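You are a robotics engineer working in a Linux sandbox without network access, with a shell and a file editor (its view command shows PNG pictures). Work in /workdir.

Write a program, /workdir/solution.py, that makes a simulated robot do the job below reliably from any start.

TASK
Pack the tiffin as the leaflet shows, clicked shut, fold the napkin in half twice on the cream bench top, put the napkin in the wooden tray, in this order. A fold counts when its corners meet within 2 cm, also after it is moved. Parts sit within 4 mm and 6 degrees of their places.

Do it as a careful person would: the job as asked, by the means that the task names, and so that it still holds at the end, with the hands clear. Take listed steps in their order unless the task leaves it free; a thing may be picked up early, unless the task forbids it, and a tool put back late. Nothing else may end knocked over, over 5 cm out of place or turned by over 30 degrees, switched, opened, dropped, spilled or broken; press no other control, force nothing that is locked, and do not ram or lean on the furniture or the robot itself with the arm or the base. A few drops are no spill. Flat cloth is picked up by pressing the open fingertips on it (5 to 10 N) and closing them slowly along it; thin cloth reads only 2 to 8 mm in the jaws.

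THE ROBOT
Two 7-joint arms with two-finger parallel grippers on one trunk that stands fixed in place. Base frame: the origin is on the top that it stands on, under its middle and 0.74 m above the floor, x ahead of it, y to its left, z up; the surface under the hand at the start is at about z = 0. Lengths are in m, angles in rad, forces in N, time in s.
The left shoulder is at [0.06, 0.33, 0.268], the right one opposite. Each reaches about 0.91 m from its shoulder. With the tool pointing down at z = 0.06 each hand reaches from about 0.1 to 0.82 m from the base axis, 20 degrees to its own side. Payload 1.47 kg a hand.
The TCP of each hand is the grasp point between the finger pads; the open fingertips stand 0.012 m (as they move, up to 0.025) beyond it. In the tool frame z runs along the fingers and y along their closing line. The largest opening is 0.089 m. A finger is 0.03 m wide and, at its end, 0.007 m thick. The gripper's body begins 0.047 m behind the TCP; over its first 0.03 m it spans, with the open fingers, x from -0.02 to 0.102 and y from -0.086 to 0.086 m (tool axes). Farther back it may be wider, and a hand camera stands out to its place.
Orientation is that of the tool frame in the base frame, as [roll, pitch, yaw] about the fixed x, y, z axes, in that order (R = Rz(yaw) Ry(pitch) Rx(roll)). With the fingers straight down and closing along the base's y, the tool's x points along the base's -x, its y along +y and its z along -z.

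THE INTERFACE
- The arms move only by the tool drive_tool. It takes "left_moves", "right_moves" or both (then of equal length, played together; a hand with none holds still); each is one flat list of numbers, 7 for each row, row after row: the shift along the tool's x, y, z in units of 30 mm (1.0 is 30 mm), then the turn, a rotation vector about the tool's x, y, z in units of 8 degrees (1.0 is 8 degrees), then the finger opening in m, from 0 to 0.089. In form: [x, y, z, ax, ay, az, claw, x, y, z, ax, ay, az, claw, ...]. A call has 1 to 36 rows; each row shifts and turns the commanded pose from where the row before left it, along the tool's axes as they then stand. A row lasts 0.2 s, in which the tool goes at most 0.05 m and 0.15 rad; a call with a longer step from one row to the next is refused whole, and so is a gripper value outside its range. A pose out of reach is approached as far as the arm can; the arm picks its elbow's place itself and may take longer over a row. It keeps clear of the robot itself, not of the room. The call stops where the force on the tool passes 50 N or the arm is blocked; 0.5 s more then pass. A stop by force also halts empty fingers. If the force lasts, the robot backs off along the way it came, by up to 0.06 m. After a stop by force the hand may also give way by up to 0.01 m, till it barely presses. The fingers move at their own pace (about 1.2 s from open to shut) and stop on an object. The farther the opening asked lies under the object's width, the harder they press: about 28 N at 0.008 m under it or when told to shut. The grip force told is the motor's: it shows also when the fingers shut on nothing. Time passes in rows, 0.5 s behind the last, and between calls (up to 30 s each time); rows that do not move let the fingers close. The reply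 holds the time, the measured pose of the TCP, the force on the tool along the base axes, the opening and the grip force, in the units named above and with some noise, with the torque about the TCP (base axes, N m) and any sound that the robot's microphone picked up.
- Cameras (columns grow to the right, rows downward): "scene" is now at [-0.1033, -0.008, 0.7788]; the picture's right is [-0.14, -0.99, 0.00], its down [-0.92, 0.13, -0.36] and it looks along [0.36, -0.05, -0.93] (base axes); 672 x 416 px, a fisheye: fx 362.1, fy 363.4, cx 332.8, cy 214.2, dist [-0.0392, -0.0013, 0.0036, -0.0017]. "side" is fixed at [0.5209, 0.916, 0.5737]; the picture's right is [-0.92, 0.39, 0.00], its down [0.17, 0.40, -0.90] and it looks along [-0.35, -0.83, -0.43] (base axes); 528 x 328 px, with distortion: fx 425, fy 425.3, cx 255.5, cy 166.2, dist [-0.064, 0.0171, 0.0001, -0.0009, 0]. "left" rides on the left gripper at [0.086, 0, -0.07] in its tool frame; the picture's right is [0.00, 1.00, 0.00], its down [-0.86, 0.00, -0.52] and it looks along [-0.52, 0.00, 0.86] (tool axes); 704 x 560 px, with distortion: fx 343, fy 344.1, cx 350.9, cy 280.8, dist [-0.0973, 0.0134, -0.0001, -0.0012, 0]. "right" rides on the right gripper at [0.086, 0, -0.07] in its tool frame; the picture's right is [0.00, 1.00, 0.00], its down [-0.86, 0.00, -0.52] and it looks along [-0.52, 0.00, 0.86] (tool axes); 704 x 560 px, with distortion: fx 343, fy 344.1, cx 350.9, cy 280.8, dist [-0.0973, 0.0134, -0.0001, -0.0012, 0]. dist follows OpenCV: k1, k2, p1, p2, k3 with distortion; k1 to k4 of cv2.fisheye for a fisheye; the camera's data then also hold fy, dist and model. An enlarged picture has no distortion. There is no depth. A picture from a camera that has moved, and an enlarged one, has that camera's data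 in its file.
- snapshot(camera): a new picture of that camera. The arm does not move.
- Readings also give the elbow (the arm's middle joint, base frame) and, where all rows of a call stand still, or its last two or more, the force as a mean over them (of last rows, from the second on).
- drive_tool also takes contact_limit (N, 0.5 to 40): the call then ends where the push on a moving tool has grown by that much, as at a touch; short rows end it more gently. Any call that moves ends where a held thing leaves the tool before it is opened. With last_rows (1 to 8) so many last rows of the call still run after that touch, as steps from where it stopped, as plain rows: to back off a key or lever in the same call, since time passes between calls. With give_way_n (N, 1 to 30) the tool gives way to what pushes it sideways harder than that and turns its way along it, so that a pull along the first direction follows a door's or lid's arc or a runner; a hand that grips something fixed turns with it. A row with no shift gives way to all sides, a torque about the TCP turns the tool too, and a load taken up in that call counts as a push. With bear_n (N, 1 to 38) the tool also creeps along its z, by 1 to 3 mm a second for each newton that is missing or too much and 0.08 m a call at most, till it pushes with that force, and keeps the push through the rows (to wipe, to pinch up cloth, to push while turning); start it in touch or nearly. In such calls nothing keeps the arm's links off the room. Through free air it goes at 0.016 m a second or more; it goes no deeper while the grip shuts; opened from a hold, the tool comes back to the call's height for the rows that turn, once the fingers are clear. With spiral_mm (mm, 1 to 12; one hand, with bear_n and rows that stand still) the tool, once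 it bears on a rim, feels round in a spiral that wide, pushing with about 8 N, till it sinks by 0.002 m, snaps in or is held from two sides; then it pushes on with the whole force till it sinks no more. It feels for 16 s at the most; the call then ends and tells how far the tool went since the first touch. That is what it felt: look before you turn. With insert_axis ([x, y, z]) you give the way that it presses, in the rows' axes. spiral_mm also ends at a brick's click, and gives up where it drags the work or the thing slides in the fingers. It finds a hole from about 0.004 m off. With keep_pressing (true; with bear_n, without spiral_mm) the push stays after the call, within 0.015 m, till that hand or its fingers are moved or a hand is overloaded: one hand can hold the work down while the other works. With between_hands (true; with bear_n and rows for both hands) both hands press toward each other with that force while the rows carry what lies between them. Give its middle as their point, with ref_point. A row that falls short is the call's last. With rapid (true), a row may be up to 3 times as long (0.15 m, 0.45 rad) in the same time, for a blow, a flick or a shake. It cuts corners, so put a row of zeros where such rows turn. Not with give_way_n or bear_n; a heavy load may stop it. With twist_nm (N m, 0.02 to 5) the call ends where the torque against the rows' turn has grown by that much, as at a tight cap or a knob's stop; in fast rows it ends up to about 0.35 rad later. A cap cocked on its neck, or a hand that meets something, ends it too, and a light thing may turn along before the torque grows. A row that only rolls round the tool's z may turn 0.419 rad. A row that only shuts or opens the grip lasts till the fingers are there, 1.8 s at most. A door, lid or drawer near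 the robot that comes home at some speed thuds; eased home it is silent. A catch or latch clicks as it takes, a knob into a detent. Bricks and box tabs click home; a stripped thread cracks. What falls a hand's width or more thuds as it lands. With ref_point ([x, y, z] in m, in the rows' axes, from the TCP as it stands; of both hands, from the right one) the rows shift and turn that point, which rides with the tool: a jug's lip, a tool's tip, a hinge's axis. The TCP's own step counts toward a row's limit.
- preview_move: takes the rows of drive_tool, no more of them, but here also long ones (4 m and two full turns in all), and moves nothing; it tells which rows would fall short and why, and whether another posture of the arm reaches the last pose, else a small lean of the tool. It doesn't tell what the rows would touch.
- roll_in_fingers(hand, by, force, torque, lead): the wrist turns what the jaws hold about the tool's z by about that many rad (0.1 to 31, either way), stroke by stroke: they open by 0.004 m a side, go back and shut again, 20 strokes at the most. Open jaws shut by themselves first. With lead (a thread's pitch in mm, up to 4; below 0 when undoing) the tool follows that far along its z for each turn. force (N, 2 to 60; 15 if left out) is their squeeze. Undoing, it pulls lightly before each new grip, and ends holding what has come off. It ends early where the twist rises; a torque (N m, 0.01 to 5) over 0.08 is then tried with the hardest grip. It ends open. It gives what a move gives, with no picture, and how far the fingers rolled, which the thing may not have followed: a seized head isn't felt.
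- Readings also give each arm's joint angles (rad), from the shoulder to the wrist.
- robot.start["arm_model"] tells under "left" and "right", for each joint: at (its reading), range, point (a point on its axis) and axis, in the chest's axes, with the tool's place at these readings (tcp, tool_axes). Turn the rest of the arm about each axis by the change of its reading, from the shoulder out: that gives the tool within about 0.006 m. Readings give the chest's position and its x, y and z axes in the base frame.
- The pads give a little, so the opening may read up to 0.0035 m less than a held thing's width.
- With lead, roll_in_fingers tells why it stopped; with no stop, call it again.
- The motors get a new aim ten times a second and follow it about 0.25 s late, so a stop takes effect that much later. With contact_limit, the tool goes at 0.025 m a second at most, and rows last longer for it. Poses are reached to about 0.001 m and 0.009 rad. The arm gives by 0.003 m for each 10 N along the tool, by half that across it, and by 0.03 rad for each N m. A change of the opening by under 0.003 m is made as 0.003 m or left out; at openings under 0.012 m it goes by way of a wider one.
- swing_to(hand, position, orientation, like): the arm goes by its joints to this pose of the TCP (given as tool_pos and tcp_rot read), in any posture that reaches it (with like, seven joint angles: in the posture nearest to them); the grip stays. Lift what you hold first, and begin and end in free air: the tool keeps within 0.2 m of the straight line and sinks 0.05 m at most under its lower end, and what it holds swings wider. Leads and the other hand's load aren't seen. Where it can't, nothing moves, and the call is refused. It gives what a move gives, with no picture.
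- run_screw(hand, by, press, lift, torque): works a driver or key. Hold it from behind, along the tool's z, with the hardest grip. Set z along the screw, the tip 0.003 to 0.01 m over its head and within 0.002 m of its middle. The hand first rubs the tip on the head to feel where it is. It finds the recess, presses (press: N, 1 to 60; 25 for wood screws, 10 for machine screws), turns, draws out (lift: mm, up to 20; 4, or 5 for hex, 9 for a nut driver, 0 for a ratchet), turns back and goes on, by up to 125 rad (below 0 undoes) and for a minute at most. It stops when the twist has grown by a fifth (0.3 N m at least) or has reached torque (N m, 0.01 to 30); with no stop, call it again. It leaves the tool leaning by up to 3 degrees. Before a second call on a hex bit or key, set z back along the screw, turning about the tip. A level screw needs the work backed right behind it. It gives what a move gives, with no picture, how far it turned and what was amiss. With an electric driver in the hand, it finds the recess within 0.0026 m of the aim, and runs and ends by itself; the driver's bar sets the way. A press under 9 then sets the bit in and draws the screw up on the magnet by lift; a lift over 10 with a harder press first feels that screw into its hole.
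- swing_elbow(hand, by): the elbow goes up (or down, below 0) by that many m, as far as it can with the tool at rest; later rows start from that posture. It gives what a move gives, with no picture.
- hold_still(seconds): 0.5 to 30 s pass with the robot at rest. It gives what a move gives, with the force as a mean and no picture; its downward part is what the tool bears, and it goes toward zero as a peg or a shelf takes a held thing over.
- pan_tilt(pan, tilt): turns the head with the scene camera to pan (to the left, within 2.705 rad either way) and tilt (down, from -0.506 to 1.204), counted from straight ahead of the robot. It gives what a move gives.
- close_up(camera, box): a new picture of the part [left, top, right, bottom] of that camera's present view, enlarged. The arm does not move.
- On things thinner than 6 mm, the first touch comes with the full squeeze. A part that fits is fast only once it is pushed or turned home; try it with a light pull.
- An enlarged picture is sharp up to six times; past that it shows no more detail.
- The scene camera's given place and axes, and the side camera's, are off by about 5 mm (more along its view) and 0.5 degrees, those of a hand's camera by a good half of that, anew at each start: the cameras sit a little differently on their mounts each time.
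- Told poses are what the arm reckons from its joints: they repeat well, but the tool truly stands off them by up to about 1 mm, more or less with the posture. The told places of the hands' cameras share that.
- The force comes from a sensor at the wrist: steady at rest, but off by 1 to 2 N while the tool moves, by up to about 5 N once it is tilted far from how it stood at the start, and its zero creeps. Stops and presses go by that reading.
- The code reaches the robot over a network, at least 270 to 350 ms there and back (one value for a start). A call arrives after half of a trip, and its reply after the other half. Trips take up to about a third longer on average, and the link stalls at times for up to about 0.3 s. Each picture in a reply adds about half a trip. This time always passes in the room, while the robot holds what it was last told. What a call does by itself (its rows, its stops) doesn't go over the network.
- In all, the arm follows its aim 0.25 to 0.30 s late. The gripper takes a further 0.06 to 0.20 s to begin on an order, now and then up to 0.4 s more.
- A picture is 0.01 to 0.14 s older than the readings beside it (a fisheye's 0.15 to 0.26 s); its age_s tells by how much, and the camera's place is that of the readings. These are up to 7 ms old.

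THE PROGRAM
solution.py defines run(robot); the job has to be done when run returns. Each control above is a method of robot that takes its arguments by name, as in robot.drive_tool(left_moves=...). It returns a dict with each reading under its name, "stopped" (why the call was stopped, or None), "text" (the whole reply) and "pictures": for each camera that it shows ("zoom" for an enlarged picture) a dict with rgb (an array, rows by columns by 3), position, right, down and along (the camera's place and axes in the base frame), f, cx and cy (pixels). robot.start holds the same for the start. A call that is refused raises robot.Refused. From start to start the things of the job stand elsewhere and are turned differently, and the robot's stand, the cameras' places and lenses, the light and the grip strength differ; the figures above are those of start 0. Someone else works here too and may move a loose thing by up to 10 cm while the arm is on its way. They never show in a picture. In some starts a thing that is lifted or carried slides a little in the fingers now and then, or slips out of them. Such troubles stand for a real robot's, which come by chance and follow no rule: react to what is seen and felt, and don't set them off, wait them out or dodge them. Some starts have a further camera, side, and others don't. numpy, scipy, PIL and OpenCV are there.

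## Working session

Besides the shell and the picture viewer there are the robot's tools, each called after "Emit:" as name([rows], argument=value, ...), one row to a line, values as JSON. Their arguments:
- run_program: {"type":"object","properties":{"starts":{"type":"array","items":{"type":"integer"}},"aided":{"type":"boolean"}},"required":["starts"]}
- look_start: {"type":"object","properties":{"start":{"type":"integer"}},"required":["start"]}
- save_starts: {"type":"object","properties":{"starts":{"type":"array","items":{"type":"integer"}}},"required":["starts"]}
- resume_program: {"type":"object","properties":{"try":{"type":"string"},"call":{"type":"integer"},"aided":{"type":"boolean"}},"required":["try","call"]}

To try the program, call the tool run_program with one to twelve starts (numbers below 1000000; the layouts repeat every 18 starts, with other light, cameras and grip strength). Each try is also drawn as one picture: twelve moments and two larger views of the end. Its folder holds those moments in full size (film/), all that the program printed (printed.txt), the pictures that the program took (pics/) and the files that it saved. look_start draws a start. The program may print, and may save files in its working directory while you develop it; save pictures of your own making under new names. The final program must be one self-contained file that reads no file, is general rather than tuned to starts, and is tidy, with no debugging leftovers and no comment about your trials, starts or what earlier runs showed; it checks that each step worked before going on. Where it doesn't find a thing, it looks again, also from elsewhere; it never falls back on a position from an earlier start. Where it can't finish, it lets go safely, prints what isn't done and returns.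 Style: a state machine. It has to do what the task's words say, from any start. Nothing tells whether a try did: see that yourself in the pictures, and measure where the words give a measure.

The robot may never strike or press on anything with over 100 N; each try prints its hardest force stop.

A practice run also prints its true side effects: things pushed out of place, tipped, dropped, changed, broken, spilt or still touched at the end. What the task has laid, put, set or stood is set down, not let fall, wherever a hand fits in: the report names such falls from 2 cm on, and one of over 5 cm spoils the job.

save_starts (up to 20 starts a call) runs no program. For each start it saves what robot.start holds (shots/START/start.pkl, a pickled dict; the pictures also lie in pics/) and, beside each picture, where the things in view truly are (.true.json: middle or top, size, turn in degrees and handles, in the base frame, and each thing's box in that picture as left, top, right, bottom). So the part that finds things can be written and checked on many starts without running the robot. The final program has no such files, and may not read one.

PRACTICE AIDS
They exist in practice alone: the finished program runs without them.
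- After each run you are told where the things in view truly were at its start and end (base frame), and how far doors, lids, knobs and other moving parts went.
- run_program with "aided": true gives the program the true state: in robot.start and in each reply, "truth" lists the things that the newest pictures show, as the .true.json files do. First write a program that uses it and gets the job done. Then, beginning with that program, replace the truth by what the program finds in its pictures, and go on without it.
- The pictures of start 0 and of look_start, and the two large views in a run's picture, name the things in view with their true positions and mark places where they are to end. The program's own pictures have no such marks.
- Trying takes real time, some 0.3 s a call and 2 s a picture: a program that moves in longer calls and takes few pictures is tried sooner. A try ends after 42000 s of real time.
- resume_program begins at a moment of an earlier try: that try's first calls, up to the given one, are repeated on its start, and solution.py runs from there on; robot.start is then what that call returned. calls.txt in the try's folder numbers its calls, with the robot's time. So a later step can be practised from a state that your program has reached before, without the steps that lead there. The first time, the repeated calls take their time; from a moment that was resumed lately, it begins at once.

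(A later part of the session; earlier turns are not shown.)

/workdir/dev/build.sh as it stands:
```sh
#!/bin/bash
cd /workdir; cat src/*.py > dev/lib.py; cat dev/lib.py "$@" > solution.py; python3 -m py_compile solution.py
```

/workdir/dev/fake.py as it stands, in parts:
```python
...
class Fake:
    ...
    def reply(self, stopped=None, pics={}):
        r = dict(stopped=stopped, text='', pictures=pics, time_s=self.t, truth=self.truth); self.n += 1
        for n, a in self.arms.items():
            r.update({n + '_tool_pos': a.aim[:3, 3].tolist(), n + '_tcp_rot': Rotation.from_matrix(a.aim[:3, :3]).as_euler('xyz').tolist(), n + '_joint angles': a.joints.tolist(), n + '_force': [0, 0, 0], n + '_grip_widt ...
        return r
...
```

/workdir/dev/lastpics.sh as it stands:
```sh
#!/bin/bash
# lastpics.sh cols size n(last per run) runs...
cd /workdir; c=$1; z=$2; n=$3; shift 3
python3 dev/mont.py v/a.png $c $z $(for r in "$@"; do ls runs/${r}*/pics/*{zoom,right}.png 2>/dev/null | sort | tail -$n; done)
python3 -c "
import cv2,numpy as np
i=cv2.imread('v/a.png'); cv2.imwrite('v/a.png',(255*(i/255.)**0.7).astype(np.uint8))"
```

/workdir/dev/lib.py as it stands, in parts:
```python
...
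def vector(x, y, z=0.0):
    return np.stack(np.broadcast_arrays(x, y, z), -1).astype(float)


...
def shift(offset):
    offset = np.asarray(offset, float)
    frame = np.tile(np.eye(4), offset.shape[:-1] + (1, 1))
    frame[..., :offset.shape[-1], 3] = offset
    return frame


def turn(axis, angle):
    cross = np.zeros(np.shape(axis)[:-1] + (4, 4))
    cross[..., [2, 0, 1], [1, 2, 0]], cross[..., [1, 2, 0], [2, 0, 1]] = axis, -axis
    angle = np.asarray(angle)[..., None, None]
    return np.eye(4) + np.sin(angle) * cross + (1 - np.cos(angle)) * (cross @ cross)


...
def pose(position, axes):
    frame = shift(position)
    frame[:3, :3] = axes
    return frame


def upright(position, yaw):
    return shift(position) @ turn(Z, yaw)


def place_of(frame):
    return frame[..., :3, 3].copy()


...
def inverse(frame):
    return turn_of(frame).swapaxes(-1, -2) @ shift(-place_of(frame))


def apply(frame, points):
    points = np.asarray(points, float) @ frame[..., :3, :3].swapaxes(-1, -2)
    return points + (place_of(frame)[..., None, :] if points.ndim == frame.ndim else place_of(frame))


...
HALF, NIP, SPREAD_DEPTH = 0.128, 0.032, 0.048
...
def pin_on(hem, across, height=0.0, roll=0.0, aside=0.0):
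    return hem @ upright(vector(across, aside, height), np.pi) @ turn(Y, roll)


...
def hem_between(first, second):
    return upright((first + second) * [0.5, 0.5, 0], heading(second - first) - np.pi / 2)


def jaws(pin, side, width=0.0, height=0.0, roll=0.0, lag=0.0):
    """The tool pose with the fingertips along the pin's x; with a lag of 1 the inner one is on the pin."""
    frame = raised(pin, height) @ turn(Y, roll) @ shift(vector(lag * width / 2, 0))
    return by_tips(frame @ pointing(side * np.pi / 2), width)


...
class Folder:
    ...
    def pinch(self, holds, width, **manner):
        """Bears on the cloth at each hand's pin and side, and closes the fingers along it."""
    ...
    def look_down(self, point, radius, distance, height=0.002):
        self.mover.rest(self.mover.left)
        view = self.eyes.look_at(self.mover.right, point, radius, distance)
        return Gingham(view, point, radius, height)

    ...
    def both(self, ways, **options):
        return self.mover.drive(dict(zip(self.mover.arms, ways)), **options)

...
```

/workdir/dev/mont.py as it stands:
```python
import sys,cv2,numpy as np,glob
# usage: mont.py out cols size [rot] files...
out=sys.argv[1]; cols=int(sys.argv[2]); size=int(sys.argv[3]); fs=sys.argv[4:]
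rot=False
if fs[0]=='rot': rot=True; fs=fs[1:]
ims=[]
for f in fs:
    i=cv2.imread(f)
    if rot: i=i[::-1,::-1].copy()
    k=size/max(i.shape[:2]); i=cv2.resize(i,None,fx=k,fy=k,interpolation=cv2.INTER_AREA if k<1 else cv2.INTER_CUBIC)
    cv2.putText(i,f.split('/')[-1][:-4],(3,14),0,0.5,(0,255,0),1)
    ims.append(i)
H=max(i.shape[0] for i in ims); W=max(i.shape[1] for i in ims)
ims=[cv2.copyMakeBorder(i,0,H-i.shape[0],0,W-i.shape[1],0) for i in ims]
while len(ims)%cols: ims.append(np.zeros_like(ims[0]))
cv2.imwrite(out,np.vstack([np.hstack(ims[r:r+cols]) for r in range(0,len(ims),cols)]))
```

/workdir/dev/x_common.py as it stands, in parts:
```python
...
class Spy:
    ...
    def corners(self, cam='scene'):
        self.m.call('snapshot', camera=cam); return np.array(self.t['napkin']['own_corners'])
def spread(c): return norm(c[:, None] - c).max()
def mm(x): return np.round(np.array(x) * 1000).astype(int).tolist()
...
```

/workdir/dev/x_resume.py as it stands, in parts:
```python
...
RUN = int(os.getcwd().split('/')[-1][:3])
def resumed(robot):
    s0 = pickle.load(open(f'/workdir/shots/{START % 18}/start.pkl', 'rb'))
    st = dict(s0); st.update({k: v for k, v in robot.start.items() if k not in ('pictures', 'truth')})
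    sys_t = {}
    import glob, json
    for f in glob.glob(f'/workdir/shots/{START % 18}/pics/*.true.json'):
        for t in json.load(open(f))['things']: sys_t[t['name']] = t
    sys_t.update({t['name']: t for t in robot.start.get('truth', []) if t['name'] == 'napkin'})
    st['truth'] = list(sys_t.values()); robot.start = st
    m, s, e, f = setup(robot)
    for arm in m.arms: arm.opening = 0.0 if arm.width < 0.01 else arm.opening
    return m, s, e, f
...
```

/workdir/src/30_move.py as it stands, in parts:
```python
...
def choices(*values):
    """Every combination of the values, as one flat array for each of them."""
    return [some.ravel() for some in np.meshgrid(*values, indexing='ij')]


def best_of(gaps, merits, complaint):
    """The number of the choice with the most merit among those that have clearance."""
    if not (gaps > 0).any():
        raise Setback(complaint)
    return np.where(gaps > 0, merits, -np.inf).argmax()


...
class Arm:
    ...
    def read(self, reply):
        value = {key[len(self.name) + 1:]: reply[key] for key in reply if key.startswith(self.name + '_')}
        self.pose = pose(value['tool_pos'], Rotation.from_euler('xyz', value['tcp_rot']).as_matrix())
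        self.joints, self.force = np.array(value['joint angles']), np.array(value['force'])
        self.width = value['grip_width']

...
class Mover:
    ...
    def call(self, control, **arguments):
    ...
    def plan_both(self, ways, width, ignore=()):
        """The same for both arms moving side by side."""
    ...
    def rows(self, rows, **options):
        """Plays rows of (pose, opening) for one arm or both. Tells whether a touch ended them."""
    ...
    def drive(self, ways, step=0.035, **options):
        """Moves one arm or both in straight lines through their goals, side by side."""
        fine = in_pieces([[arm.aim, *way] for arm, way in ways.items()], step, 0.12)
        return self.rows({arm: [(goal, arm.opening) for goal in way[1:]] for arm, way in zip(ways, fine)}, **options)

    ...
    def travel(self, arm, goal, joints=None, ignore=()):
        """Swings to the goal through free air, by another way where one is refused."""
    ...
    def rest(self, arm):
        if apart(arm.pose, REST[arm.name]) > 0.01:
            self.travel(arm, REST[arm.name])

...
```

```bash
cd /workdir
ls runs/047_start23/pics | tail -8; for r in 047_start1 047_start19 047_start23; do tail -c 420 runs/$r/printed.txt; echo; tail -3 runs/$r/calls.txt | tr '\n' ' '; echo; done; cat dev/t10.py dev/sv.py dev/tools.py
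```

```text
042_zoom.json
042_zoom.png
043_zoom.json
043_zoom.png
062_zoom.json
062_zoom.png
063_scene.json
063_scene.png
6 [(0.86, 2, 3), (0.79, 3, 3)] site [335, -84] -100 (1, 1); w [0.0021, 0.0021]; hang True 0.1307; 
93 [(0.86, 1, 2), (0.86, 0, 2)] site [335, -84] -100 (1, 1); mid [0.83, 0.88] [[147, 17], [25, 153]] [np.float64(0.0), np.float64(0.0)]; w [0.0021, 0.0021]; hang True 0.1326; done [[151,159,1],[162,-145,1],[164,-151,1],[159,154,1]]

41 150.0 s swing_to 42 150.3 s close_up 43 150.9 s snapshot 
6 [(0.86, 2, 5), (0.79, 3, 4)] site [335, -99] -100 (-1, -1); w [0.0024, 0.002]; hang True 0.1313; 
86 [(0.88, 0, 4), (0.82, 1, 4)] site [335, -99] -100 (-1, -1); mid [0.87, 0.88] [[149, 20], [25, 151]] [np.float64(0.0), np.float64(0.0)]; w [0.002, 0.002]; hang True 0.1315; done [[9,150,3],[11,-152,1],[17,-160,1],[12,144,2]]

37 138.5 s swing_to 38 138.8 s close_up 39 139.4 s snapshot 
4 [(0.84, 2, 9), (0.8, 3, 5)] site [275, 86] -90 (-1, -1); w [0.002, 0.002]; hang True 0.1306; 
93 [(0.87, 0, 1), (0.85, 1, 2)] site [275, 86] -90 (-1, -1); mid [0.86, 0.82] [[151, 26], [24, 150]] [np.float64(0.0), np.float64(0.0)]; w [0.002, 0.002]; hang True 0.131; done [[10,152,3],[9,-149,2],[14,-159,1],[14,147,2]]

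45 161.8 s swing_to 46 162.3 s close_up 47 162.9 s snapshot 
from sv import *
from tools import load
exec(open('x_common.py').read())
def vw(f):
    c=load(f); v=View(c,np.eye(4),np.zeros(6),NOBODY,np.zeros((0,4))); return v
if __name__=='__main__':
  for f,w,c in (('022_start2/pics/059_zoom.png',0,(0.3,-0.03)),('022_start5/pics/053_zoom.png',0,(0.29,-0.03))):
    v=vw('/workdir/runs/'+f); v.white=bench_colour(v); g=Gingham(v,np.array([*c,0]),0.27)
    print([(k.hems,round(float(k.score),2),mm(place_of(k.pose))) for k in g.corners()[:6]])
import sys,time; sys.path.insert(0,'/workdir/dev')
from tools import grid,glob,pickle,start,truth as truth0
from lib import *
np.set_printoptions(precision=4,suppress=True,linewidth=170)
def survey(path):
    data,t=pickle.load(open(path,'rb'))
    vs=[]
    for n,p,c,cov in data:
        v=View(p,c,np.zeros(6),cov,np.zeros((0,4))); v.name=n; vs.append(v)
    return vs,t
def show(view,sights,scale=1,crop=None):
    im=cv2.resize(view.rgb,None,fx=scale,fy=scale,interpolation=cv2.INTER_CUBIC)
    for s in sights:
        P=s.outline(view)[0]
        for u,v in view.project(P): cv2.circle(im,(int(((u+.5)*scale-.5)*16),int(((v+.5)*scale-.5)*16)),9,(0,255,0),-1,cv2.LINE_AA,4)
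    return im
SETS=sorted(glob.glob('/workdir/runs/*/survey.pkl'))
import pickle, json, glob, cv2, numpy as np, sys, os
sys.path.insert(0,'/workdir/dev')
from base1 import project
def load(path):
    c=json.load(open(path[:-4]+'.json'))
    for k in ('position','right','down','along','dist'):
        if k in c: c[k]=np.array(c[k],float)
    c['rgb']=cv2.imread(path)[:,:,::-1].copy()
    return c
def start(s): return pickle.load(open(f'/workdir/shots/{s}/start.pkl','rb'))
def truth(s):
    th={}
    for f in glob.glob(f'/workdir/shots/{s}/pics/*.true.json'):
        for t in json.load(open(f))['things']: th[t['name']]=t
    return th
def top(c, x0,x1,y0,y1,z=0,res=0.001):
    X,Y=np.meshgrid(np.arange(x1,x0,-res),np.arange(y1,y0,-res),indexing='ij')
    uv=project(c,np.stack([X,Y,X*0+z],-1)).astype(np.float32)
    return cv2.remap(c['rgb'],uv[...,0],uv[...,1],cv2.INTER_LINEAR)
def grid(ims,cols,out='/workdir/v/a.png'):
    H=max(i.shape[0] for i in ims); W=max(i.shape[1] for i in ims)
    ims=[cv2.copyMakeBorder(i,0,H-i.shape[0],0,W-i.shape[1],0) for i in ims]
    while len(ims)%cols: ims.append(np.zeros_like(ims[0]))
    cv2.imwrite(out,np.vstack([np.hstack(ims[r:r+cols]) for r in range(0,len(ims),cols)])[:,:,::-1])
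```

```bash
cd /workdir && cat > dev/e_m3.py <<'E'
def strip(s):
    K = s.corners(); hem = hem_between((K[1] + K[2]) / 2, (K[0] + K[3]) / 2)
    sign = np.sign(apply(inverse(hem), np.array(s.t['napkin']['centre']))[0])
    return hem @ shift((sign * 0.075, 0, 0)), sign
def show(tag, s, frame):
    c = apply(inverse(frame), s.corners()); print(tag, str(mm(c)).replace(' ', ''), mm(spread(c)), end='; ')
def m2(m, s, f, nip, half=0.054, pull=0.001):
    del m.room.tubes['tiffin']
    mid, sign = strip(s)
    line = mid @ turn(Z, np.pi / 2)
    if line[1, 1] > 0: line = line @ turn(Z, np.pi)
    a, b, lay, slide, yaw = choices((0.05, 0.15, 0.25, 0.35), (0.05, 0.15, 0.25, 0.35), (1, -1), (0, -0.04, 0.04), (0, -0.3, 0.3))
    site = line @ upright(vector(slide, 0), yaw)
    def ways(frame, points, half, width=0.0):
        return [[jaws(pin_on(frame, x, z, aside=end * half) @ turn(X, end * lean), side, width) for x, z in points] for end, lean, side in zip((-1, 1), (a, b), (1, -1))]
    LAY = [(lay * (x - 0.085), z) for x, z in [(0.15, 0.2), (0.19, 0.15), (0.045, 0.03), (0.022, 0.008)]]
    way = [u + v for u, v in zip(ways(line, [(0, 0.2), (0, 0), (0, 0.2)], half, nip), ways(site, LAY, half + pull))]
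    gaps, postures = m.plan_both(way, nip)
    best = best_of(gaps, np.minimum(gaps, 0.01) - 0.03 * (a * a + b * b) - 0.02 * abs(slide) - 0.003 * abs(yaw), 'no room')
    print('plan', (gaps > 0).sum(), mm(gaps[best]), a[best], b[best], lay[best], slide[best], yaw[best], end='; ')
    pick = lambda w: [[g[best] for g in u] for u in w]
    m.rest(m.left); m.rows({arm: [(arm.aim, nip)] * 2 for arm in m.arms})
    for i in (1, 0): m.travel(m.arms[i], way[i][0][best], postures[best, i])
    show('before', s, line)
    f.both(pick(ways(line, [(0, 0.1)], half, nip)))
    pins = [(pin_on(line, 0, aside=end * half) @ turn(X, end * lean[best]), side) for end, lean, side in zip((-1, 1), (a, b), (1, -1))]
    f.pinch(dict(zip(m.arms, pins)), nip); show('pinched', s, line)
    f.both(pick(ways(line, [(0, 0.2)], half + pull)), step=0.02); show('up', s, line)
    f.both(pick(ways(site, LAY, half + pull)), step=0.015); show('laid', s, site[best])
    end = LAY[-1][0] - lay * 0.012
    m.rows({arm: [(arm.aim, 0.012), *[(w[0], NIP)] * 4] for arm, w in zip(m.arms, pick(ways(site, [(end, 0.008)], half + pull)))})
    f.both(pick(ways(site, [(end, 0.2)], half + pull))); show('done', s, site[best])
    f.look_down(place_of(site[best]), 0.13, 0.28)
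def run(robot):
    try:
        m, s, e, f = resumed(robot); f.note = lambda *a: print(*a, end='; ')
        m2(m, s, f, *VARIANTS[RUN])
    except Exception: print(traceback.format_exc()[-400:])
VARIANTS = {58: (0.034,), 59: (0.05,), 60: (0.042,)}
E
dev/build.sh dev/x_common.py dev/x_resume.py dev/e_m3.py
cat > dev/fk_strip.py <<'E'
import sys, numpy as np
x, y, yaw = map(float, sys.argv[1:4]); K = np.array(eval(sys.argv[4])) / 1000; c, s = np.cos(np.radians(yaw)), np.sin(np.radians(yaw))
R = np.array([[c, -s, 0], [s, c, 0], [0, 0, 1]]); o = np.array([x, y, 0]) / 1000
print({'napkin': {'own_corners': (K @ R.T + o).round(4).tolist(), 'centre': (R @ [0.085, 0, 0] + o).round(4).tolist()}})
E
sed -i "s/st\['truth'\] = list(sys_t.values())/st['truth'] = list(sys_t.values())/" dev/x_resume.py
python3 dev/fake.py 19 58 "$(python3 dev/fk_strip.py 335 -99 -100 '[[9,150,3],[11,-152,1],[17,-160,1],[12,144,2]]')" | sed 's/\[\[[^ ]*\]\]//g'
python3 dev/fake.py 23 59 "$(python3 dev/fk_strip.py 275 86 -90 '[[10,152,3],[9,-149,2],[14,-159,1],[14,147,2]]')" | sed 's/\[\[[^ ]*\]\]//g'
python3 dev/fake.py 1 60 "$(python3 dev/fk_strip.py 335 -84 -100 '[[151,159,1],[162,-145,1],[164,-151,1],[159,154,1]]')" | sed 's/\[\[[^ ]*\]\]//g'
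```

```text
plan 61 13 0.15 0.25 1 -0.04 0.0; before  310; w [0.002, 0.002]; pinched  310; up  310; laid  310; done  310; 
[fake: 23 calls, 51 s robot, 1 s cpu]
Traceback (most recent call last):
  File "solution.py", line 1350, in run
    m2(m, s, f, *VARIANTS[RUN])
    ~~^^^^^^^^^^^^^^^^^^^^^^^^^
  File "solution.py", line 1332, in m2
    best = best_of(gaps, np.minimum(gaps, 0.01) - 0.03 * (a * a + b * b) - 0.02 * abs(slide) - 0.003 * abs(yaw), 'no room')
  File "solution.py", line 483, in best_of
    raise Setback(complaint)
Setback: no room


[fake: 1 calls, 0 s robot, 0 s cpu]
plan 77 13 0.15 0.25 1 -0.04 0.0; before  310; w [0.002, 0.002]; pinched  310; up  310; laid  310; done  310; 
[fake: 23 calls, 52 s robot, 1 s cpu]
```

Emit:
resume_program(try="runs/047_start19", call=39, aided=true)

```text
start 19: the program ran to its end; ended at 191 s after 22 calls; force stops 0; side effects: none; picture: runs/058_start19/film.png
truly, at the start (base frame, m): tiffin carrier middle [0.271, 0.029, 0.077], turned -91.0 degrees; yellow tin middle [0.462, 0.327, 0.029], turned -92.0 degrees; green tin middle [0.457, 0.207, 0.029], turned -92.0 degrees; red tin middle [0.345, 0.332, 0.029], turned -92.0 degrees; pickle pot middle [0.256, 0.372, 0.022], turned -92.0 degrees; steel cover middle [0.336, 0.185, 0.022], turned 90.0 degrees; tiffin spoon middle [0.205, 0.372, 0.066], turned -92.0 degrees; salt pot middle [0.254, 0.308, 0.027], turned -92.0 degrees; pickle lid middle [0.251, 0.246, 0.016], turned 88.0 degrees; carrying handle middle [0.156, 0.197, 0.014], turned 128.0 degrees; salt lid middle [0.249, 0.178, 0.016], turned 88.0 degrees; napkin middle [0.356, -0.179, 0.014], its own corners [[0.338, -0.231, 0.001], [0.256, -0.178, 0.03], [0.315, -0.033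, 0.001], [0.506, -0.215, 0.003]], 41% lying open; cream bench top top [0.332, -0.075, 0.0], turned 90.0 degrees; napkin tray top [0.317, -0.454, 0.005], turned -84.0 degrees; leaflet middle [0.603, -0.175, 0.133], turned -87.0 degrees; yellow chopping board middle [0.344, 0.272, 0.023], turned -92.0 degrees
truly, at the end (base frame, m): tiffin carrier middle [0.271, 0.029, 0.077], turned -91.0 degrees; yellow tin middle [0.462, 0.327, 0.029], turned -92.0 degrees; green tin middle [0.457, 0.207, 0.029], turned -92.0 degrees; red tin middle [0.345, 0.332, 0.029], turned -92.0 degrees; pickle pot middle [0.256, 0.372, 0.022], turned -92.0 degrees; steel cover middle [0.336, 0.185, 0.022], turned 90.0 degrees; tiffin spoon middle [0.205, 0.372, 0.066], turned -92.0 degrees; salt pot middle [0.254, 0.308, 0.027], turned -92.0 degrees; pickle lid middle [0.251, 0.246, 0.016], turned 88.0 degrees; carrying handle middle [0.156, 0.197, 0.014], turned 128.0 degrees; salt lid middle [0.249, 0.178, 0.016], turned 88.0 degrees; napkin middle [0.356, -0.196, 0.009], its own corners [[0.39, -0.123, 0.001], [0.304, -0.105, 0.001], [0.301, -0.157, 0.002], [0.375, -0.203, 0.001]], 25% lying open; cream bench top top [0.332, -0.075, 0.0], turned 90.0 degrees; napkin tray top [0.317, -0.454, 0.005], turned -84.0 degrees; leaflet middle [0.603, -0.175, 0.133], turned -87.0 degrees; wooden tray middle [0.317, -0.454, 0.011], turned -84.0 degrees
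plan 61 13 0.15 0.25 1 -0.04 0.0; before [[-155,-76,3],[148,-78,1],[156,-72,1],[-149,-74,2]] 310; w [0.002, 0.0032]; pinched [[-133,-81,4],[137,-74,1],[147,-68,1],[-143,-68,2]] 290; up [[-20,-71,58],[20,-71,70],[1,-5,18],[-9,-3,20]] 89; laid [[-23,-72,1],[64,-76,1],[59,-24,2],[-21,9,1]] 120; done [[-23,-72,1],[65,-76,1],[59,-24,2],[-21,9,1]] 121;
```

Emit:
resume_program(try="runs/047_start19", call=39, aided=true)

```text
start 19: the program ran to its end; ended at 188 s after 22 calls; force stops 0; side effects: none; picture: runs/059_start19/film.png
truly, at the start (base frame, m): tiffin carrier middle [0.271, 0.029, 0.077], turned -91.0 degrees; yellow tin middle [0.462, 0.327, 0.029], turned -92.0 degrees; green tin middle [0.457, 0.207, 0.029], turned -92.0 degrees; red tin middle [0.345, 0.332, 0.029], turned -92.0 degrees; pickle pot middle [0.256, 0.372, 0.022], turned -92.0 degrees; steel cover middle [0.336, 0.185, 0.022], turned 90.0 degrees; tiffin spoon middle [0.205, 0.372, 0.066], turned -92.0 degrees; salt pot middle [0.254, 0.308, 0.027], turned -92.0 degrees; pickle lid middle [0.251, 0.246, 0.016], turned 88.0 degrees; carrying handle middle [0.156, 0.197, 0.014], turned 128.0 degrees; salt lid middle [0.249, 0.178, 0.016], turned 88.0 degrees; napkin middle [0.356, -0.179, 0.014], its own corners [[0.338, -0.231, 0.001], [0.256, -0.178, 0.03], [0.315, -0.033, 0.001], [0.506, -0.215, 0.003]], 41% lying open; cream bench top top [0.332, -0.075, 0.0], turned 90.0 degrees; napkin tray top [0.317, -0.454, 0.005], turned -84.0 degrees; leaflet middle [0.603, -0.175, 0.133], turned -87.0 degrees; yellow chopping board middle [0.344, 0.272, 0.023], turned -92.0 degrees
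truly, at the end (base frame, m): tiffin carrier middle [0.271, 0.029, 0.077], turned -91.0 degrees; yellow tin middle [0.462, 0.327, 0.029], turned -92.0 degrees; green tin middle [0.457, 0.207, 0.029], turned -92.0 degrees; red tin middle [0.345, 0.332, 0.029], turned -92.0 degrees; pickle pot middle [0.256, 0.372, 0.022], turned -92.0 degrees; steel cover middle [0.336, 0.185, 0.022], turned 90.0 degrees; tiffin spoon middle [0.205, 0.372, 0.066], turned -92.0 degrees; salt pot middle [0.254, 0.308, 0.027], turned -92.0 degrees; pickle lid middle [0.251, 0.246, 0.016], turned 88.0 degrees; carrying handle middle [0.156, 0.197, 0.014], turned 128.0 degrees; salt lid middle [0.249, 0.178, 0.016], turned 88.0 degrees; napkin middle [0.351, -0.214, 0.008], its own corners [[0.342, -0.126, 0.001], [0.3, -0.105, 0.001], [0.289, -0.203, 0.004], [0.357, -0.234, 0.001]], 28% lying open; cream bench top top [0.332, -0.075, 0.0], turned 90.0 degrees; napkin tray top [0.317, -0.454, 0.005], turned -84.0 degrees; leaflet middle [0.603, -0.175, 0.133], turned -87.0 degrees; wooden tray middle [0.317, -0.454, 0.011], turned -84.0 degrees
plan 58 13 0.15 0.25 1 -0.04 0.0; before [[-155,-76,3],[148,-78,1],[156,-72,1],[-149,-74,2]] 310; w [0.0096, 0.0104]; pinched [[-134,-71,3],[126,-81,1],[133,-78,1],[-129,-69,2]] 268; up [[-13,-58,60],[-4,-74,71],[6,22,11],[-15,36,16]] 123; laid [[25,-64,1],[68,-79,1],[65,20,5],[-6,41,0]] 141; done [[24,-62,1],[69,-76,1],[64,23,4],[-9,42,1]] 141;
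```

```bash
cd /workdir && dev/lastpics.sh 2 420 1 058 059
```

```text
(no output)
```

View /workdir/v/a.png

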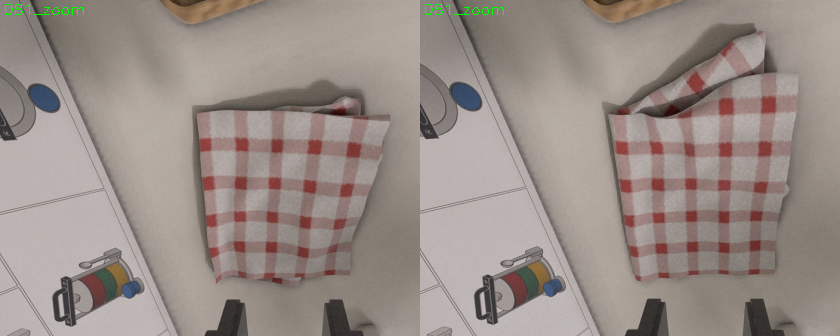

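```bash
cd /workdir && python3 - <<'E'
s=open('dev/e_m3.py').read()
a=s.index("    f.pinch(dict"); b=s.index("    f.both(pick(ways(site, LAY")
s=s[:a]+'''    def peek(arm):
        m.call('close_up', camera=arm.name, box=[291, 300, 411, 420])
    holds = dict(zip(m.arms, pins))
    poses = lambda o, h: {arm: jaws(*hold, o, h) for arm, hold in holds.items()}
    m.drive({arm: [poses(nip, 0.03)[arm], poses(nip, 0.006)[arm]] for arm in holds}, step=0.018)
    for widths in ([nip] * 7 + [*np.linspace(nip, nip * 0.7, 4)], [*np.linspace(nip * 0.7, nip * 0.4, 4)], [*np.linspace(nip * 0.4, 0.012, 3), 0, 0, 0]):
        m.rows({arm: [(arm.aim @ inverse(poses(arm.opening, 0)[arm]) @ poses(w, 0)[arm], w) for w in widths] for arm in holds}, bear_n=FORCE)
        peek(m.right); print([round(arm.width, 4) for arm in holds], end=' ')
    m.rows({arm: [(goal, 0)] * 3 for arm, goal in poses(0, 0.008).items()}); show('pinched', s, line); peek(m.right); peek(m.left)
    f.both(pick(ways(line, [(0, 0.04)], half + pull)), step=0.01); peek(m.right); print([round(arm.width, 4) for arm in holds], end=' ')
    f.both(pick(ways(line, [(0, 0.09)], half + pull)), step=0.01); peek(m.right)
    f.both(pick(ways(line, [(0, 0.2)], half + pull)), step=0.02); show('up', s, line); peek(m.right)
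'''+s[b:]
s=s.replace("VARIANTS = {58: (0.034,), 59: (0.05,), 60: (0.042,)}","FORCE = 7.5\nVARIANTS = {60: (0.05,)}")
open('dev/e_m4.py','w').write(s)
E
dev/build.sh dev/x_common.py dev/x_resume.py dev/e_m4.py
python3 dev/fake.py 19 60 "$(python3 dev/fk_strip.py 335 -99 -100 '[[9,150,3],[11,-152,1],[17,-160,1],[12,144,2]]')" | sed 's/\[\[[^ ]*\]\]//g'
python3 - <<'E'
import numpy as np
p=np.array([0,0,0.025])-np.array([0.086,0,-0.07]); print(280.8+344*(p@[-0.86,0,-0.52])/(p@[-0.52,0,0.86]))
E
```

```text
plan 58 13 0.15 0.25 1 -0.04 0.0; before  310; [np.float64(0.035), np.float64(0.035)] [np.float64(0.02), np.float64(0.02)] [0.002, 0.002] pinched  310; [0.002, 0.002] up  310; laid  310; done  310; 
[fake: 35 calls, 55 s robot, 1 s cpu]
347.6299319727891
```

Emit:
resume_program(try="runs/047_start19", call=39, aided=true)

```text
start 19: the program ran to its end; ended at 195 s after 34 calls; force stops 0; side effects: none; picture: runs/060_start19/film.png
truly, at the start (base frame, m): tiffin carrier middle [0.271, 0.029, 0.077], turned -91.0 degrees; yellow tin middle [0.462, 0.327, 0.029], turned -92.0 degrees; green tin middle [0.457, 0.207, 0.029], turned -92.0 degrees; red tin middle [0.345, 0.332, 0.029], turned -92.0 degrees; pickle pot middle [0.256, 0.372, 0.022], turned -92.0 degrees; steel cover middle [0.336, 0.185, 0.022], turned 90.0 degrees; tiffin spoon middle [0.205, 0.372, 0.066], turned -92.0 degrees; salt pot middle [0.254, 0.308, 0.027], turned -92.0 degrees; pickle lid middle [0.251, 0.246, 0.016], turned 88.0 degrees; carrying handle middle [0.156, 0.197, 0.014], turned 128.0 degrees; salt lid middle [0.249, 0.178, 0.016], turned 88.0 degrees; napkin middle [0.356, -0.179, 0.014], its own corners [[0.338, -0.231, 0.001], [0.256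, -0.178, 0.03], [0.315, -0.033, 0.001], [0.506, -0.215, 0.003]], 41% lying open; cream bench top top [0.332, -0.075, 0.0], turned 90.0 degrees; napkin tray top [0.317, -0.454, 0.005], turned -84.0 degrees; leaflet middle [0.603, -0.175, 0.133], turned -87.0 degrees; yellow chopping board middle [0.344, 0.272, 0.023], turned -92.0 degrees
truly, at the end (base frame, m): tiffin carrier middle [0.271, 0.029, 0.077], turned -91.0 degrees; yellow tin middle [0.462, 0.327, 0.029], turned -92.0 degrees; green tin middle [0.457, 0.207, 0.029], turned -92.0 degrees; red tin middle [0.345, 0.332, 0.029], turned -92.0 degrees; pickle pot middle [0.256, 0.372, 0.022], turned -92.0 degrees; steel cover middle [0.336, 0.185, 0.022], turned 90.0 degrees; tiffin spoon middle [0.205, 0.372, 0.066], turned -92.0 degrees; salt pot middle [0.254, 0.308, 0.027], turned -92.0 degrees; pickle lid middle [0.251, 0.246, 0.016], turned 88.0 degrees; carrying handle middle [0.156, 0.197, 0.014], turned 128.0 degrees; salt lid middle [0.249, 0.178, 0.016], turned 88.0 degrees; napkin middle [0.351, -0.2, 0.009], its own corners [[0.298, -0.116, 0.001], [0.301, -0.103, 0.001], [0.282, -0.193, 0.001], [0.277, -0.209, 0.008]], 27% lying open; cream bench top top [0.332, -0.075, 0.0], turned 90.0 degrees; napkin tray top [0.317, -0.454, 0.005], turned -84.0 degrees; leaflet middle [0.603, -0.175, 0.133], turned -87.0 degrees; wooden tray middle [0.317, -0.454, 0.011], turned -84.0 degrees
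plan 58 13 0.15 0.25 1 -0.04 0.0; before [[-155,-76,3],[148,-78,1],[156,-72,1],[-149,-74,2]] 310; [0.034, 0.0324] [0.0176, 0.018] [0.01, 0.0104] pinched [[-134,-70,3],[125,-83,1],[133,-80,1],[-131,-68,2]] 267; [0.0096, 0.0104] up [[-20,-55,60],[16,-80,69],[20,-12,26],[8,7,44]] 91; laid [[68,-65,1],[69,-76,1],[72,14,1],[73,31,8]] 107; done [[69,-64,1],[68,-78,1],[72,14,1],[74,31,8]] 109;
```

```bash
cd /workdir && dev/lastpics.sh 4 330 9 060; python3 dev/mont.py v/a.png 4 330 $(ls runs/060*/pics/*zoom.png | head -8)
```

```text
(no output)
```

View /workdir/v/a.png

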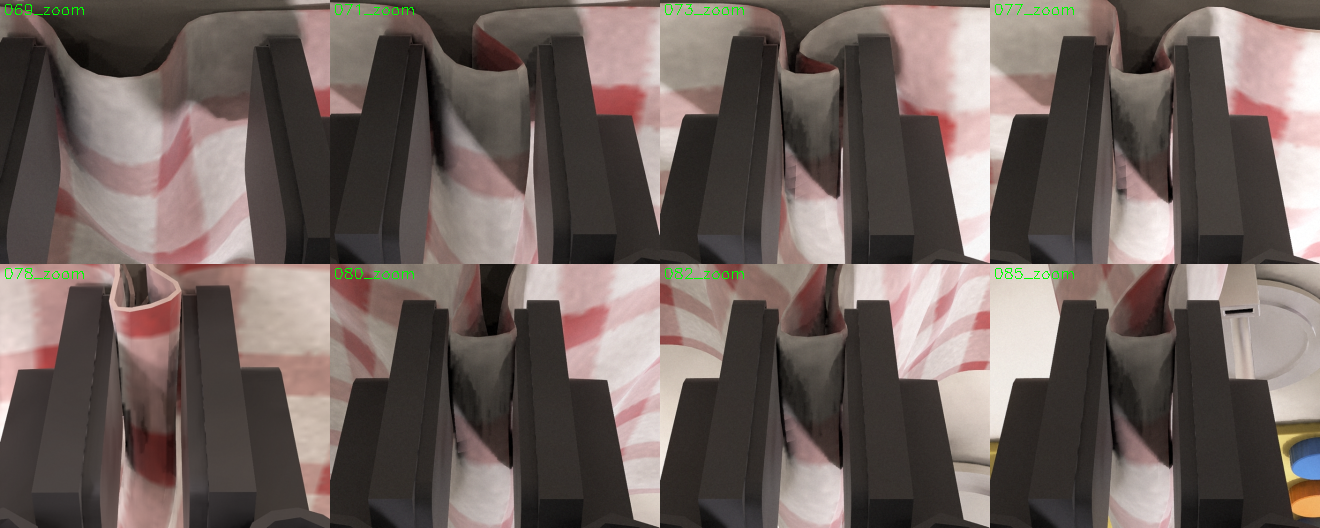

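```bash
cd /workdir
python3 - <<'E'
s=open('dev/e_m3.py').read()
s=s.replace("hem = hem_between((K[1] + K[2]) / 2, (K[0] + K[3]) / 2)","hem = hem_between((K[1] + K[2]) / 2, (K[0] + K[3]) / 2); hem = hem @ shift((0, 0.7 * apply(inverse(hem), (K[0] + K[1]) / 2)[1], 0))")
s=s.replace("(0.045, 0.03), (0.022, 0.008)]]","(0.029 + nip / 2, 0.03), (0.006 + nip / 2, 0.008)]]").replace("end = LAY[-1][0] - lay * 0.012","end = LAY[-1][0] - lay * (nip / 2 - 0.004)")
s=s.replace("show('pinched', s, line)","show('pinched', s, line); m.call('close_up', camera='left', box=[291, 300, 411, 420])")
s=s.replace("VARIANTS = {58: (0.034,), 59: (0.05,), 60: (0.042,)}","VARIANTS = {61: (0.062,), 62: (0.041,)}")
open('dev/e_m3.py','w').write(s)
E
dev/build.sh dev/x_common.py dev/x_resume.py dev/e_m3.py
python3 dev/fake.py 19 61 "$(python3 dev/fk_strip.py 335 -99 -100 '[[9,150,3],[11,-152,1],[17,-160,1],[12,144,2]]')" | sed 's/\[\[[^ ]*\]\]//g'; ls runs | tail -2
```

```text
plan 50 12 0.15 0.25 1 -0.04 0.0; before  310; w [0.002, 0.002]; pinched  310; up  310; laid  310; done  310; 
[fake: 24 calls, 54 s robot, 1 s cpu]
059_start19
060_start19
```

Emit:
resume_program(try="runs/047_start19", call=39, aided=true)

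```text
start 19: the program ran to its end; ended at 158 s after 9 calls; force stops 0; side effects: napkin is still touched; picture: runs/061_start19/film.png
truly, at the start (base frame, m): tiffin carrier middle [0.271, 0.029, 0.077], turned -91.0 degrees; yellow tin middle [0.462, 0.327, 0.029], turned -92.0 degrees; green tin middle [0.457, 0.207, 0.029], turned -92.0 degrees; red tin middle [0.345, 0.332, 0.029], turned -92.0 degrees; pickle pot middle [0.256, 0.372, 0.022], turned -92.0 degrees; steel cover middle [0.336, 0.185, 0.022], turned 90.0 degrees; tiffin spoon middle [0.205, 0.372, 0.066], turned -92.0 degrees; salt pot middle [0.254, 0.308, 0.027], turned -92.0 degrees; pickle lid middle [0.251, 0.246, 0.016], turned 88.0 degrees; carrying handle middle [0.156, 0.197, 0.014], turned 128.0 degrees; salt lid middle [0.249, 0.178, 0.016], turned 88.0 degrees; napkin middle [0.356, -0.179, 0.014], its own corners [[0.338, -0.231, 0.001], [0.256, -0.178, 0.03], [0.315, -0.033, 0.001], [0.506, -0.215, 0.003]], 41% lying open; cream bench top top [0.332, -0.075, 0.0], turned 90.0 degrees; napkin tray top [0.317, -0.454, 0.005], turned -84.0 degrees; leaflet middle [0.603, -0.175, 0.133], turned -87.0 degrees; yellow chopping board middle [0.344, 0.272, 0.023], turned -92.0 degrees
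truly, at the end (base frame, m): tiffin carrier middle [0.271, 0.029, 0.077], turned -91.0 degrees; yellow tin middle [0.462, 0.327, 0.029], turned -92.0 degrees; green tin middle [0.457, 0.207, 0.029], turned -92.0 degrees; red tin middle [0.345, 0.332, 0.029], turned -92.0 degrees; pickle pot middle [0.256, 0.372, 0.022], turned -92.0 degrees; steel cover middle [0.336, 0.185, 0.022], turned 90.0 degrees; tiffin spoon middle [0.205, 0.372, 0.066], turned -92.0 degrees; salt pot middle [0.254, 0.308, 0.027], turned -92.0 degrees; pickle lid middle [0.251, 0.246, 0.016], turned 88.0 degrees; carrying handle middle [0.156, 0.197, 0.014], turned 128.0 degrees; salt lid middle [0.249, 0.178, 0.016], turned 88.0 degrees; napkin middle [0.318, -0.181, 0.003], its own corners [[0.475, -0.131, 0.003], [0.19, -0.085, 0.001], [0.18, -0.09, 0.001], [0.468, -0.133, 0.002]], 49% lying open; cream bench top top [0.332, -0.075, 0.0], turned 90.0 degrees; napkin tray top [0.317, -0.454, 0.005], turned -84.0 degrees; wooden tray middle [0.317, -0.454, 0.011], turned -84.0 degrees; leaflet middle [0.603, -0.175, 0.133], turned -87.0 degrees
plan 50 12 0.15 0.25 1 -0.04 0.0; before [[-152,-76,3],[150,-78,1],[158,-72,1],[-147,-74,2]] 310; ^^^^^^^^^^^^^^^
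  File "solution.py", line 711, in rows
    return self.judge(stopped, missed and 'bear_n' not in options, touch='contact_limit' in options)
           ~~~~~~~~~~^^^^^^^^^^^^^^^^^^^^^^^^^^^^^^^^^^^^^^^^^^^^^^^^^^^^^^^^^^^^^^^^^^^^^^^^^^^^^^^
  File "solution.py", line 716, in judge
    raise Slipped('it slipped out of the fingers')
<run_path>.Slipped: it slipped out of the fingers
```

Emit:
resume_program(try="runs/047_start19", call=39, aided=true)

```text
start 19: the program ran to its end; ended at 193 s after 23 calls; force stops 0; side effects: none; picture: runs/062_start19/film.png
truly, at the start (base frame, m): tiffin carrier middle [0.271, 0.029, 0.077], turned -91.0 degrees; yellow tin middle [0.462, 0.327, 0.029], turned -92.0 degrees; green tin middle [0.457, 0.207, 0.029], turned -92.0 degrees; red tin middle [0.345, 0.332, 0.029], turned -92.0 degrees; pickle pot middle [0.256, 0.372, 0.022], turned -92.0 degrees; steel cover middle [0.336, 0.185, 0.022], turned 90.0 degrees; tiffin spoon middle [0.205, 0.372, 0.066], turned -92.0 degrees; salt pot middle [0.254, 0.308, 0.027], turned -92.0 degrees; pickle lid middle [0.251, 0.246, 0.016], turned 88.0 degrees; carrying handle middle [0.156, 0.197, 0.014], turned 128.0 degrees; salt lid middle [0.249, 0.178, 0.016], turned 88.0 degrees; napkin middle [0.356, -0.179, 0.014], its own corners [[0.338, -0.231, 0.001], [0.256, -0.178, 0.03], [0.315, -0.033, 0.001], [0.506, -0.215, 0.003]], 41% lying open; cream bench top top [0.332, -0.075, 0.0], turned 90.0 degrees; napkin tray top [0.317, -0.454, 0.005], turned -84.0 degrees; leaflet middle [0.603, -0.175, 0.133], turned -87.0 degrees; yellow chopping board middle [0.344, 0.272, 0.023], turned -92.0 degrees
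truly, at the end (base frame, m): tiffin carrier middle [0.271, 0.029, 0.077], turned -91.0 degrees; yellow tin middle [0.462, 0.327, 0.029], turned -92.0 degrees; green tin middle [0.457, 0.207, 0.029], turned -92.0 degrees; red tin middle [0.345, 0.332, 0.029], turned -92.0 degrees; pickle pot middle [0.256, 0.372, 0.022], turned -92.0 degrees; steel cover middle [0.336, 0.185, 0.022], turned 90.0 degrees; tiffin spoon middle [0.205, 0.372, 0.066], turned -92.0 degrees; salt pot middle [0.254, 0.308, 0.027], turned -92.0 degrees; pickle lid middle [0.251, 0.246, 0.016], turned 88.0 degrees; carrying handle middle [0.156, 0.197, 0.014], turned 128.0 degrees; salt lid middle [0.249, 0.178, 0.016], turned 88.0 degrees; napkin middle [0.356, -0.189, 0.003], its own corners [[0.303, -0.112, 0.001], [0.307, -0.095, 0.001], [0.297, -0.095, 0.001], [0.29, -0.12, 0.001]], 27% lying open; cream bench top top [0.332, -0.075, 0.0], turned 90.0 degrees; napkin tray top [0.317, -0.454, 0.005], turned -84.0 degrees; leaflet middle [0.603, -0.175, 0.133], turned -87.0 degrees; wooden tray middle [0.317, -0.454, 0.011], turned -84.0 degrees
plan 67 13 0.15 0.25 1 -0.04 0.0; before [[-152,-76,3],[150,-78,1],[158,-72,1],[-147,-74,2]] 310; w [0.002, 0.0027]; pinched [[-137,-63,3],[126,-82,1],[135,-79,1],[-141,-54,2]] 277; up [[-22,-63,62],[4,-70,62],[4,-74,53],[-9,-54,54]] 30; laid [[72,-66,1],[70,-84,1],[80,-81,1],[82,-57,1]] 30; done [[67,-69,1],[66,-87,1],[76,-85,1],[79,-59,1]] 30;
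```

```bash
cd /workdir && dev/lastpics.sh 4 320 2 061 062
```

```text
(no output)
```

View /workdir/v/a.png

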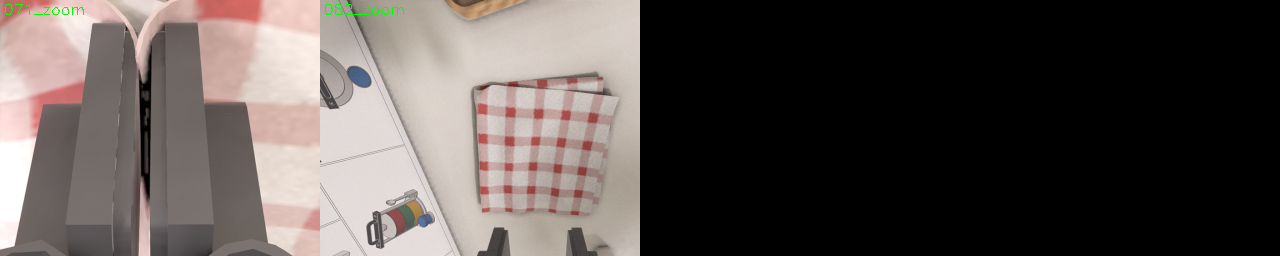

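```bash
cd /workdir
python3 - <<'E'
s=open('dev/e_m3.py').read()
s=s.replace("f.pinch(dict(zip(m.arms, pins)), nip)","pinch(m, dict(zip(m.arms, pins)), nip, force)").replace("def m2(m, s, f, nip, half","def m2(m, s, f, nip, force, centre, half").replace("0.7 * apply","CENTRE[0] * apply")
s=s.replace("    del m.room.tubes['tiffin']","    del m.room.tubes['tiffin']; CENTRE[0] = centre")
s=s.replace("; m.call('close_up', camera='left', box=[291, 300, 411, 420])","; [m.call('close_up', camera=c, box=[271, 270, 431, 430]) for c in ('left', 'right')]")
s=s.replace("def run(robot):",'''CENTRE = [0]
def wrench(m):
    r = m.last; return {arm: (np.array(r[arm.name + '_force']), np.array(r[arm.name + '_torque'])) for arm in m.arms}
def pinch(m, holds, nip, force):
    call = m.call
    def spy(control, **kw):
        m.last = call(control, **kw); return m.last
    m.call = spy
    poses = lambda o, h: {arm: jaws(*hold, o, h) for arm, hold in holds.items()}
    m.drive({arm: [poses(nip, 0.03)[arm], poses(nip, 0.006)[arm]] for arm in holds}, step=0.018)
    m.rows({arm: [(arm.aim, nip)] * 2 for arm in holds}); zero = wrench(m)
    def balance():
        out = []
        for arm, (F, T) in wrench(m).items():
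            F, T = (arm.pose[:3, :3].T @ (a - b) for a, b in zip((F, T), zero[arm])); out.append((round(float(-F[2]), 1), mm((T[0] + 0.024 * F[1]) / (F[2] - 1e-6))))
        return out
    m.rows({arm: [(arm.aim, nip)] * 8 for arm in holds}, bear_n=force, keep_pressing=True); print(balance(), end=' ')
    try: m.rows({arm: [(arm.aim, w) for w in [nip, nip, *np.linspace(nip, 0.012, int(nip / 0.004)), 0, 0, 0]] for arm in holds}, bear_n=force)
    except Slipped: print('LEFT', [arm.width for arm in holds], end=' ')
    print(balance(), end=' ')
    m.rows({arm: [(goal, 0)] * 3 for arm, goal in poses(0, 0.008).items()}); print([arm.width for arm in holds], end=' ')
def run(robot):''')
s=s.replace("VARIANTS = {61: (0.062,), 62: (0.041,)}","VARIANTS = {63: (0.062, 8, 0), 64: (0.041, 9, 0)}")
open('dev/e_m3.py','w').write(s)
E
sed -i "s/n + '_force': \[0, 0, 0\],/n + '_force': [0, 0, 0], n + '_torque': [0, 0, 0],/" dev/fake.py
dev/build.sh dev/x_common.py dev/x_resume.py dev/e_m3.py
python3 dev/fake.py 19 63 "$(python3 dev/fk_strip.py 335 -99 -100 '[[9,150,3],[11,-152,1],[17,-160,1],[12,144,2]]')" | sed 's/\[\[[^ ]*\]\]//g'
```

```text
plan 44 12 0.15 0.25 1 -0.04 0.0; before  310; [(-0.0, 0), (-0.0, 0)] [(-0.0, 0), (-0.0, 0)] [0.002, 0.002] pinched  310; up  310; laid  310; done  310; 
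[fake: 27 calls, 56 s robot, 1 s cpu]
```

Emit:
resume_program(try="runs/047_start19", call=39, aided=true)

```text
start 19: the program ran to its end; ended at 198 s after 26 calls; force stops 0; side effects: none; picture: runs/063_start19/film.png
truly, at the start (base frame, m): tiffin carrier middle [0.271, 0.029, 0.077], turned -91.0 degrees; yellow tin middle [0.462, 0.327, 0.029], turned -92.0 degrees; green tin middle [0.457, 0.207, 0.029], turned -92.0 degrees; red tin middle [0.345, 0.332, 0.029], turned -92.0 degrees; pickle pot middle [0.256, 0.372, 0.022], turned -92.0 degrees; steel cover middle [0.336, 0.185, 0.022], turned 90.0 degrees; tiffin spoon middle [0.205, 0.372, 0.066], turned -92.0 degrees; salt pot middle [0.254, 0.308, 0.027], turned -92.0 degrees; pickle lid middle [0.251, 0.246, 0.016], turned 88.0 degrees; carrying handle middle [0.156, 0.197, 0.014], turned 128.0 degrees; salt lid middle [0.249, 0.178, 0.016], turned 88.0 degrees; napkin middle [0.356, -0.179, 0.014], its own corners [[0.338, -0.231, 0.001], [0.256, -0.178, 0.03], [0.315, -0.033, 0.001], [0.506, -0.215, 0.003]], 41% lying open; cream bench top top [0.332, -0.075, 0.0], turned 90.0 degrees; napkin tray top [0.317, -0.454, 0.005], turned -84.0 degrees; leaflet middle [0.603, -0.175, 0.133], turned -87.0 degrees; yellow chopping board middle [0.344, 0.272, 0.023], turned -92.0 degrees
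truly, at the end (base frame, m): tiffin carrier middle [0.271, 0.029, 0.077], turned -91.0 degrees; yellow tin middle [0.462, 0.327, 0.029], turned -92.0 degrees; green tin middle [0.457, 0.207, 0.029], turned -92.0 degrees; red tin middle [0.345, 0.332, 0.029], turned -92.0 degrees; pickle pot middle [0.256, 0.372, 0.022], turned -92.0 degrees; steel cover middle [0.336, 0.185, 0.022], turned 90.0 degrees; tiffin spoon middle [0.205, 0.372, 0.066], turned -92.0 degrees; salt pot middle [0.254, 0.308, 0.027], turned -92.0 degrees; pickle lid middle [0.251, 0.246, 0.016], turned 88.0 degrees; carrying handle middle [0.156, 0.197, 0.014], turned 128.0 degrees; salt lid middle [0.249, 0.178, 0.016], turned 88.0 degrees; napkin middle [0.37, -0.186, 0.008], its own corners [[0.367, -0.128, 0.001], [0.304, -0.1, 0.001], [0.295, -0.103, 0.001], [0.34, -0.143, 0.001]], 25% lying open; cream bench top top [0.332, -0.075, 0.0], turned 90.0 degrees; napkin tray top [0.317, -0.454, 0.005], turned -84.0 degrees; leaflet middle [0.603, -0.175, 0.133], turned -87.0 degrees; wooden tray middle [0.317, -0.454, 0.011], turned -84.0 degrees
plan 44 12 0.15 0.25 1 -0.04 0.0; before [[-155,-76,3],[148,-78,1],[156,-72,1],[-149,-74,2]] 310; [(8.8, -12), (14.9, 3)] [(7.2, -5), (8.9, 1)] [0.0032, 0.0036] pinched [[-124,-78,3],[125,-75,1],[134,-70,1],[-124,-73,2]] 258; up [[-2,-58,75],[6,-76,72],[9,-67,58],[-15,-41,78]] 41; laid [[0,-58,1],[77,-76,1],[84,-70,1],[26,-41,1]] 85; done [[-1,-64,1],[66,-81,1],[74,-77,1],[23,-45,1]] 76;
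```

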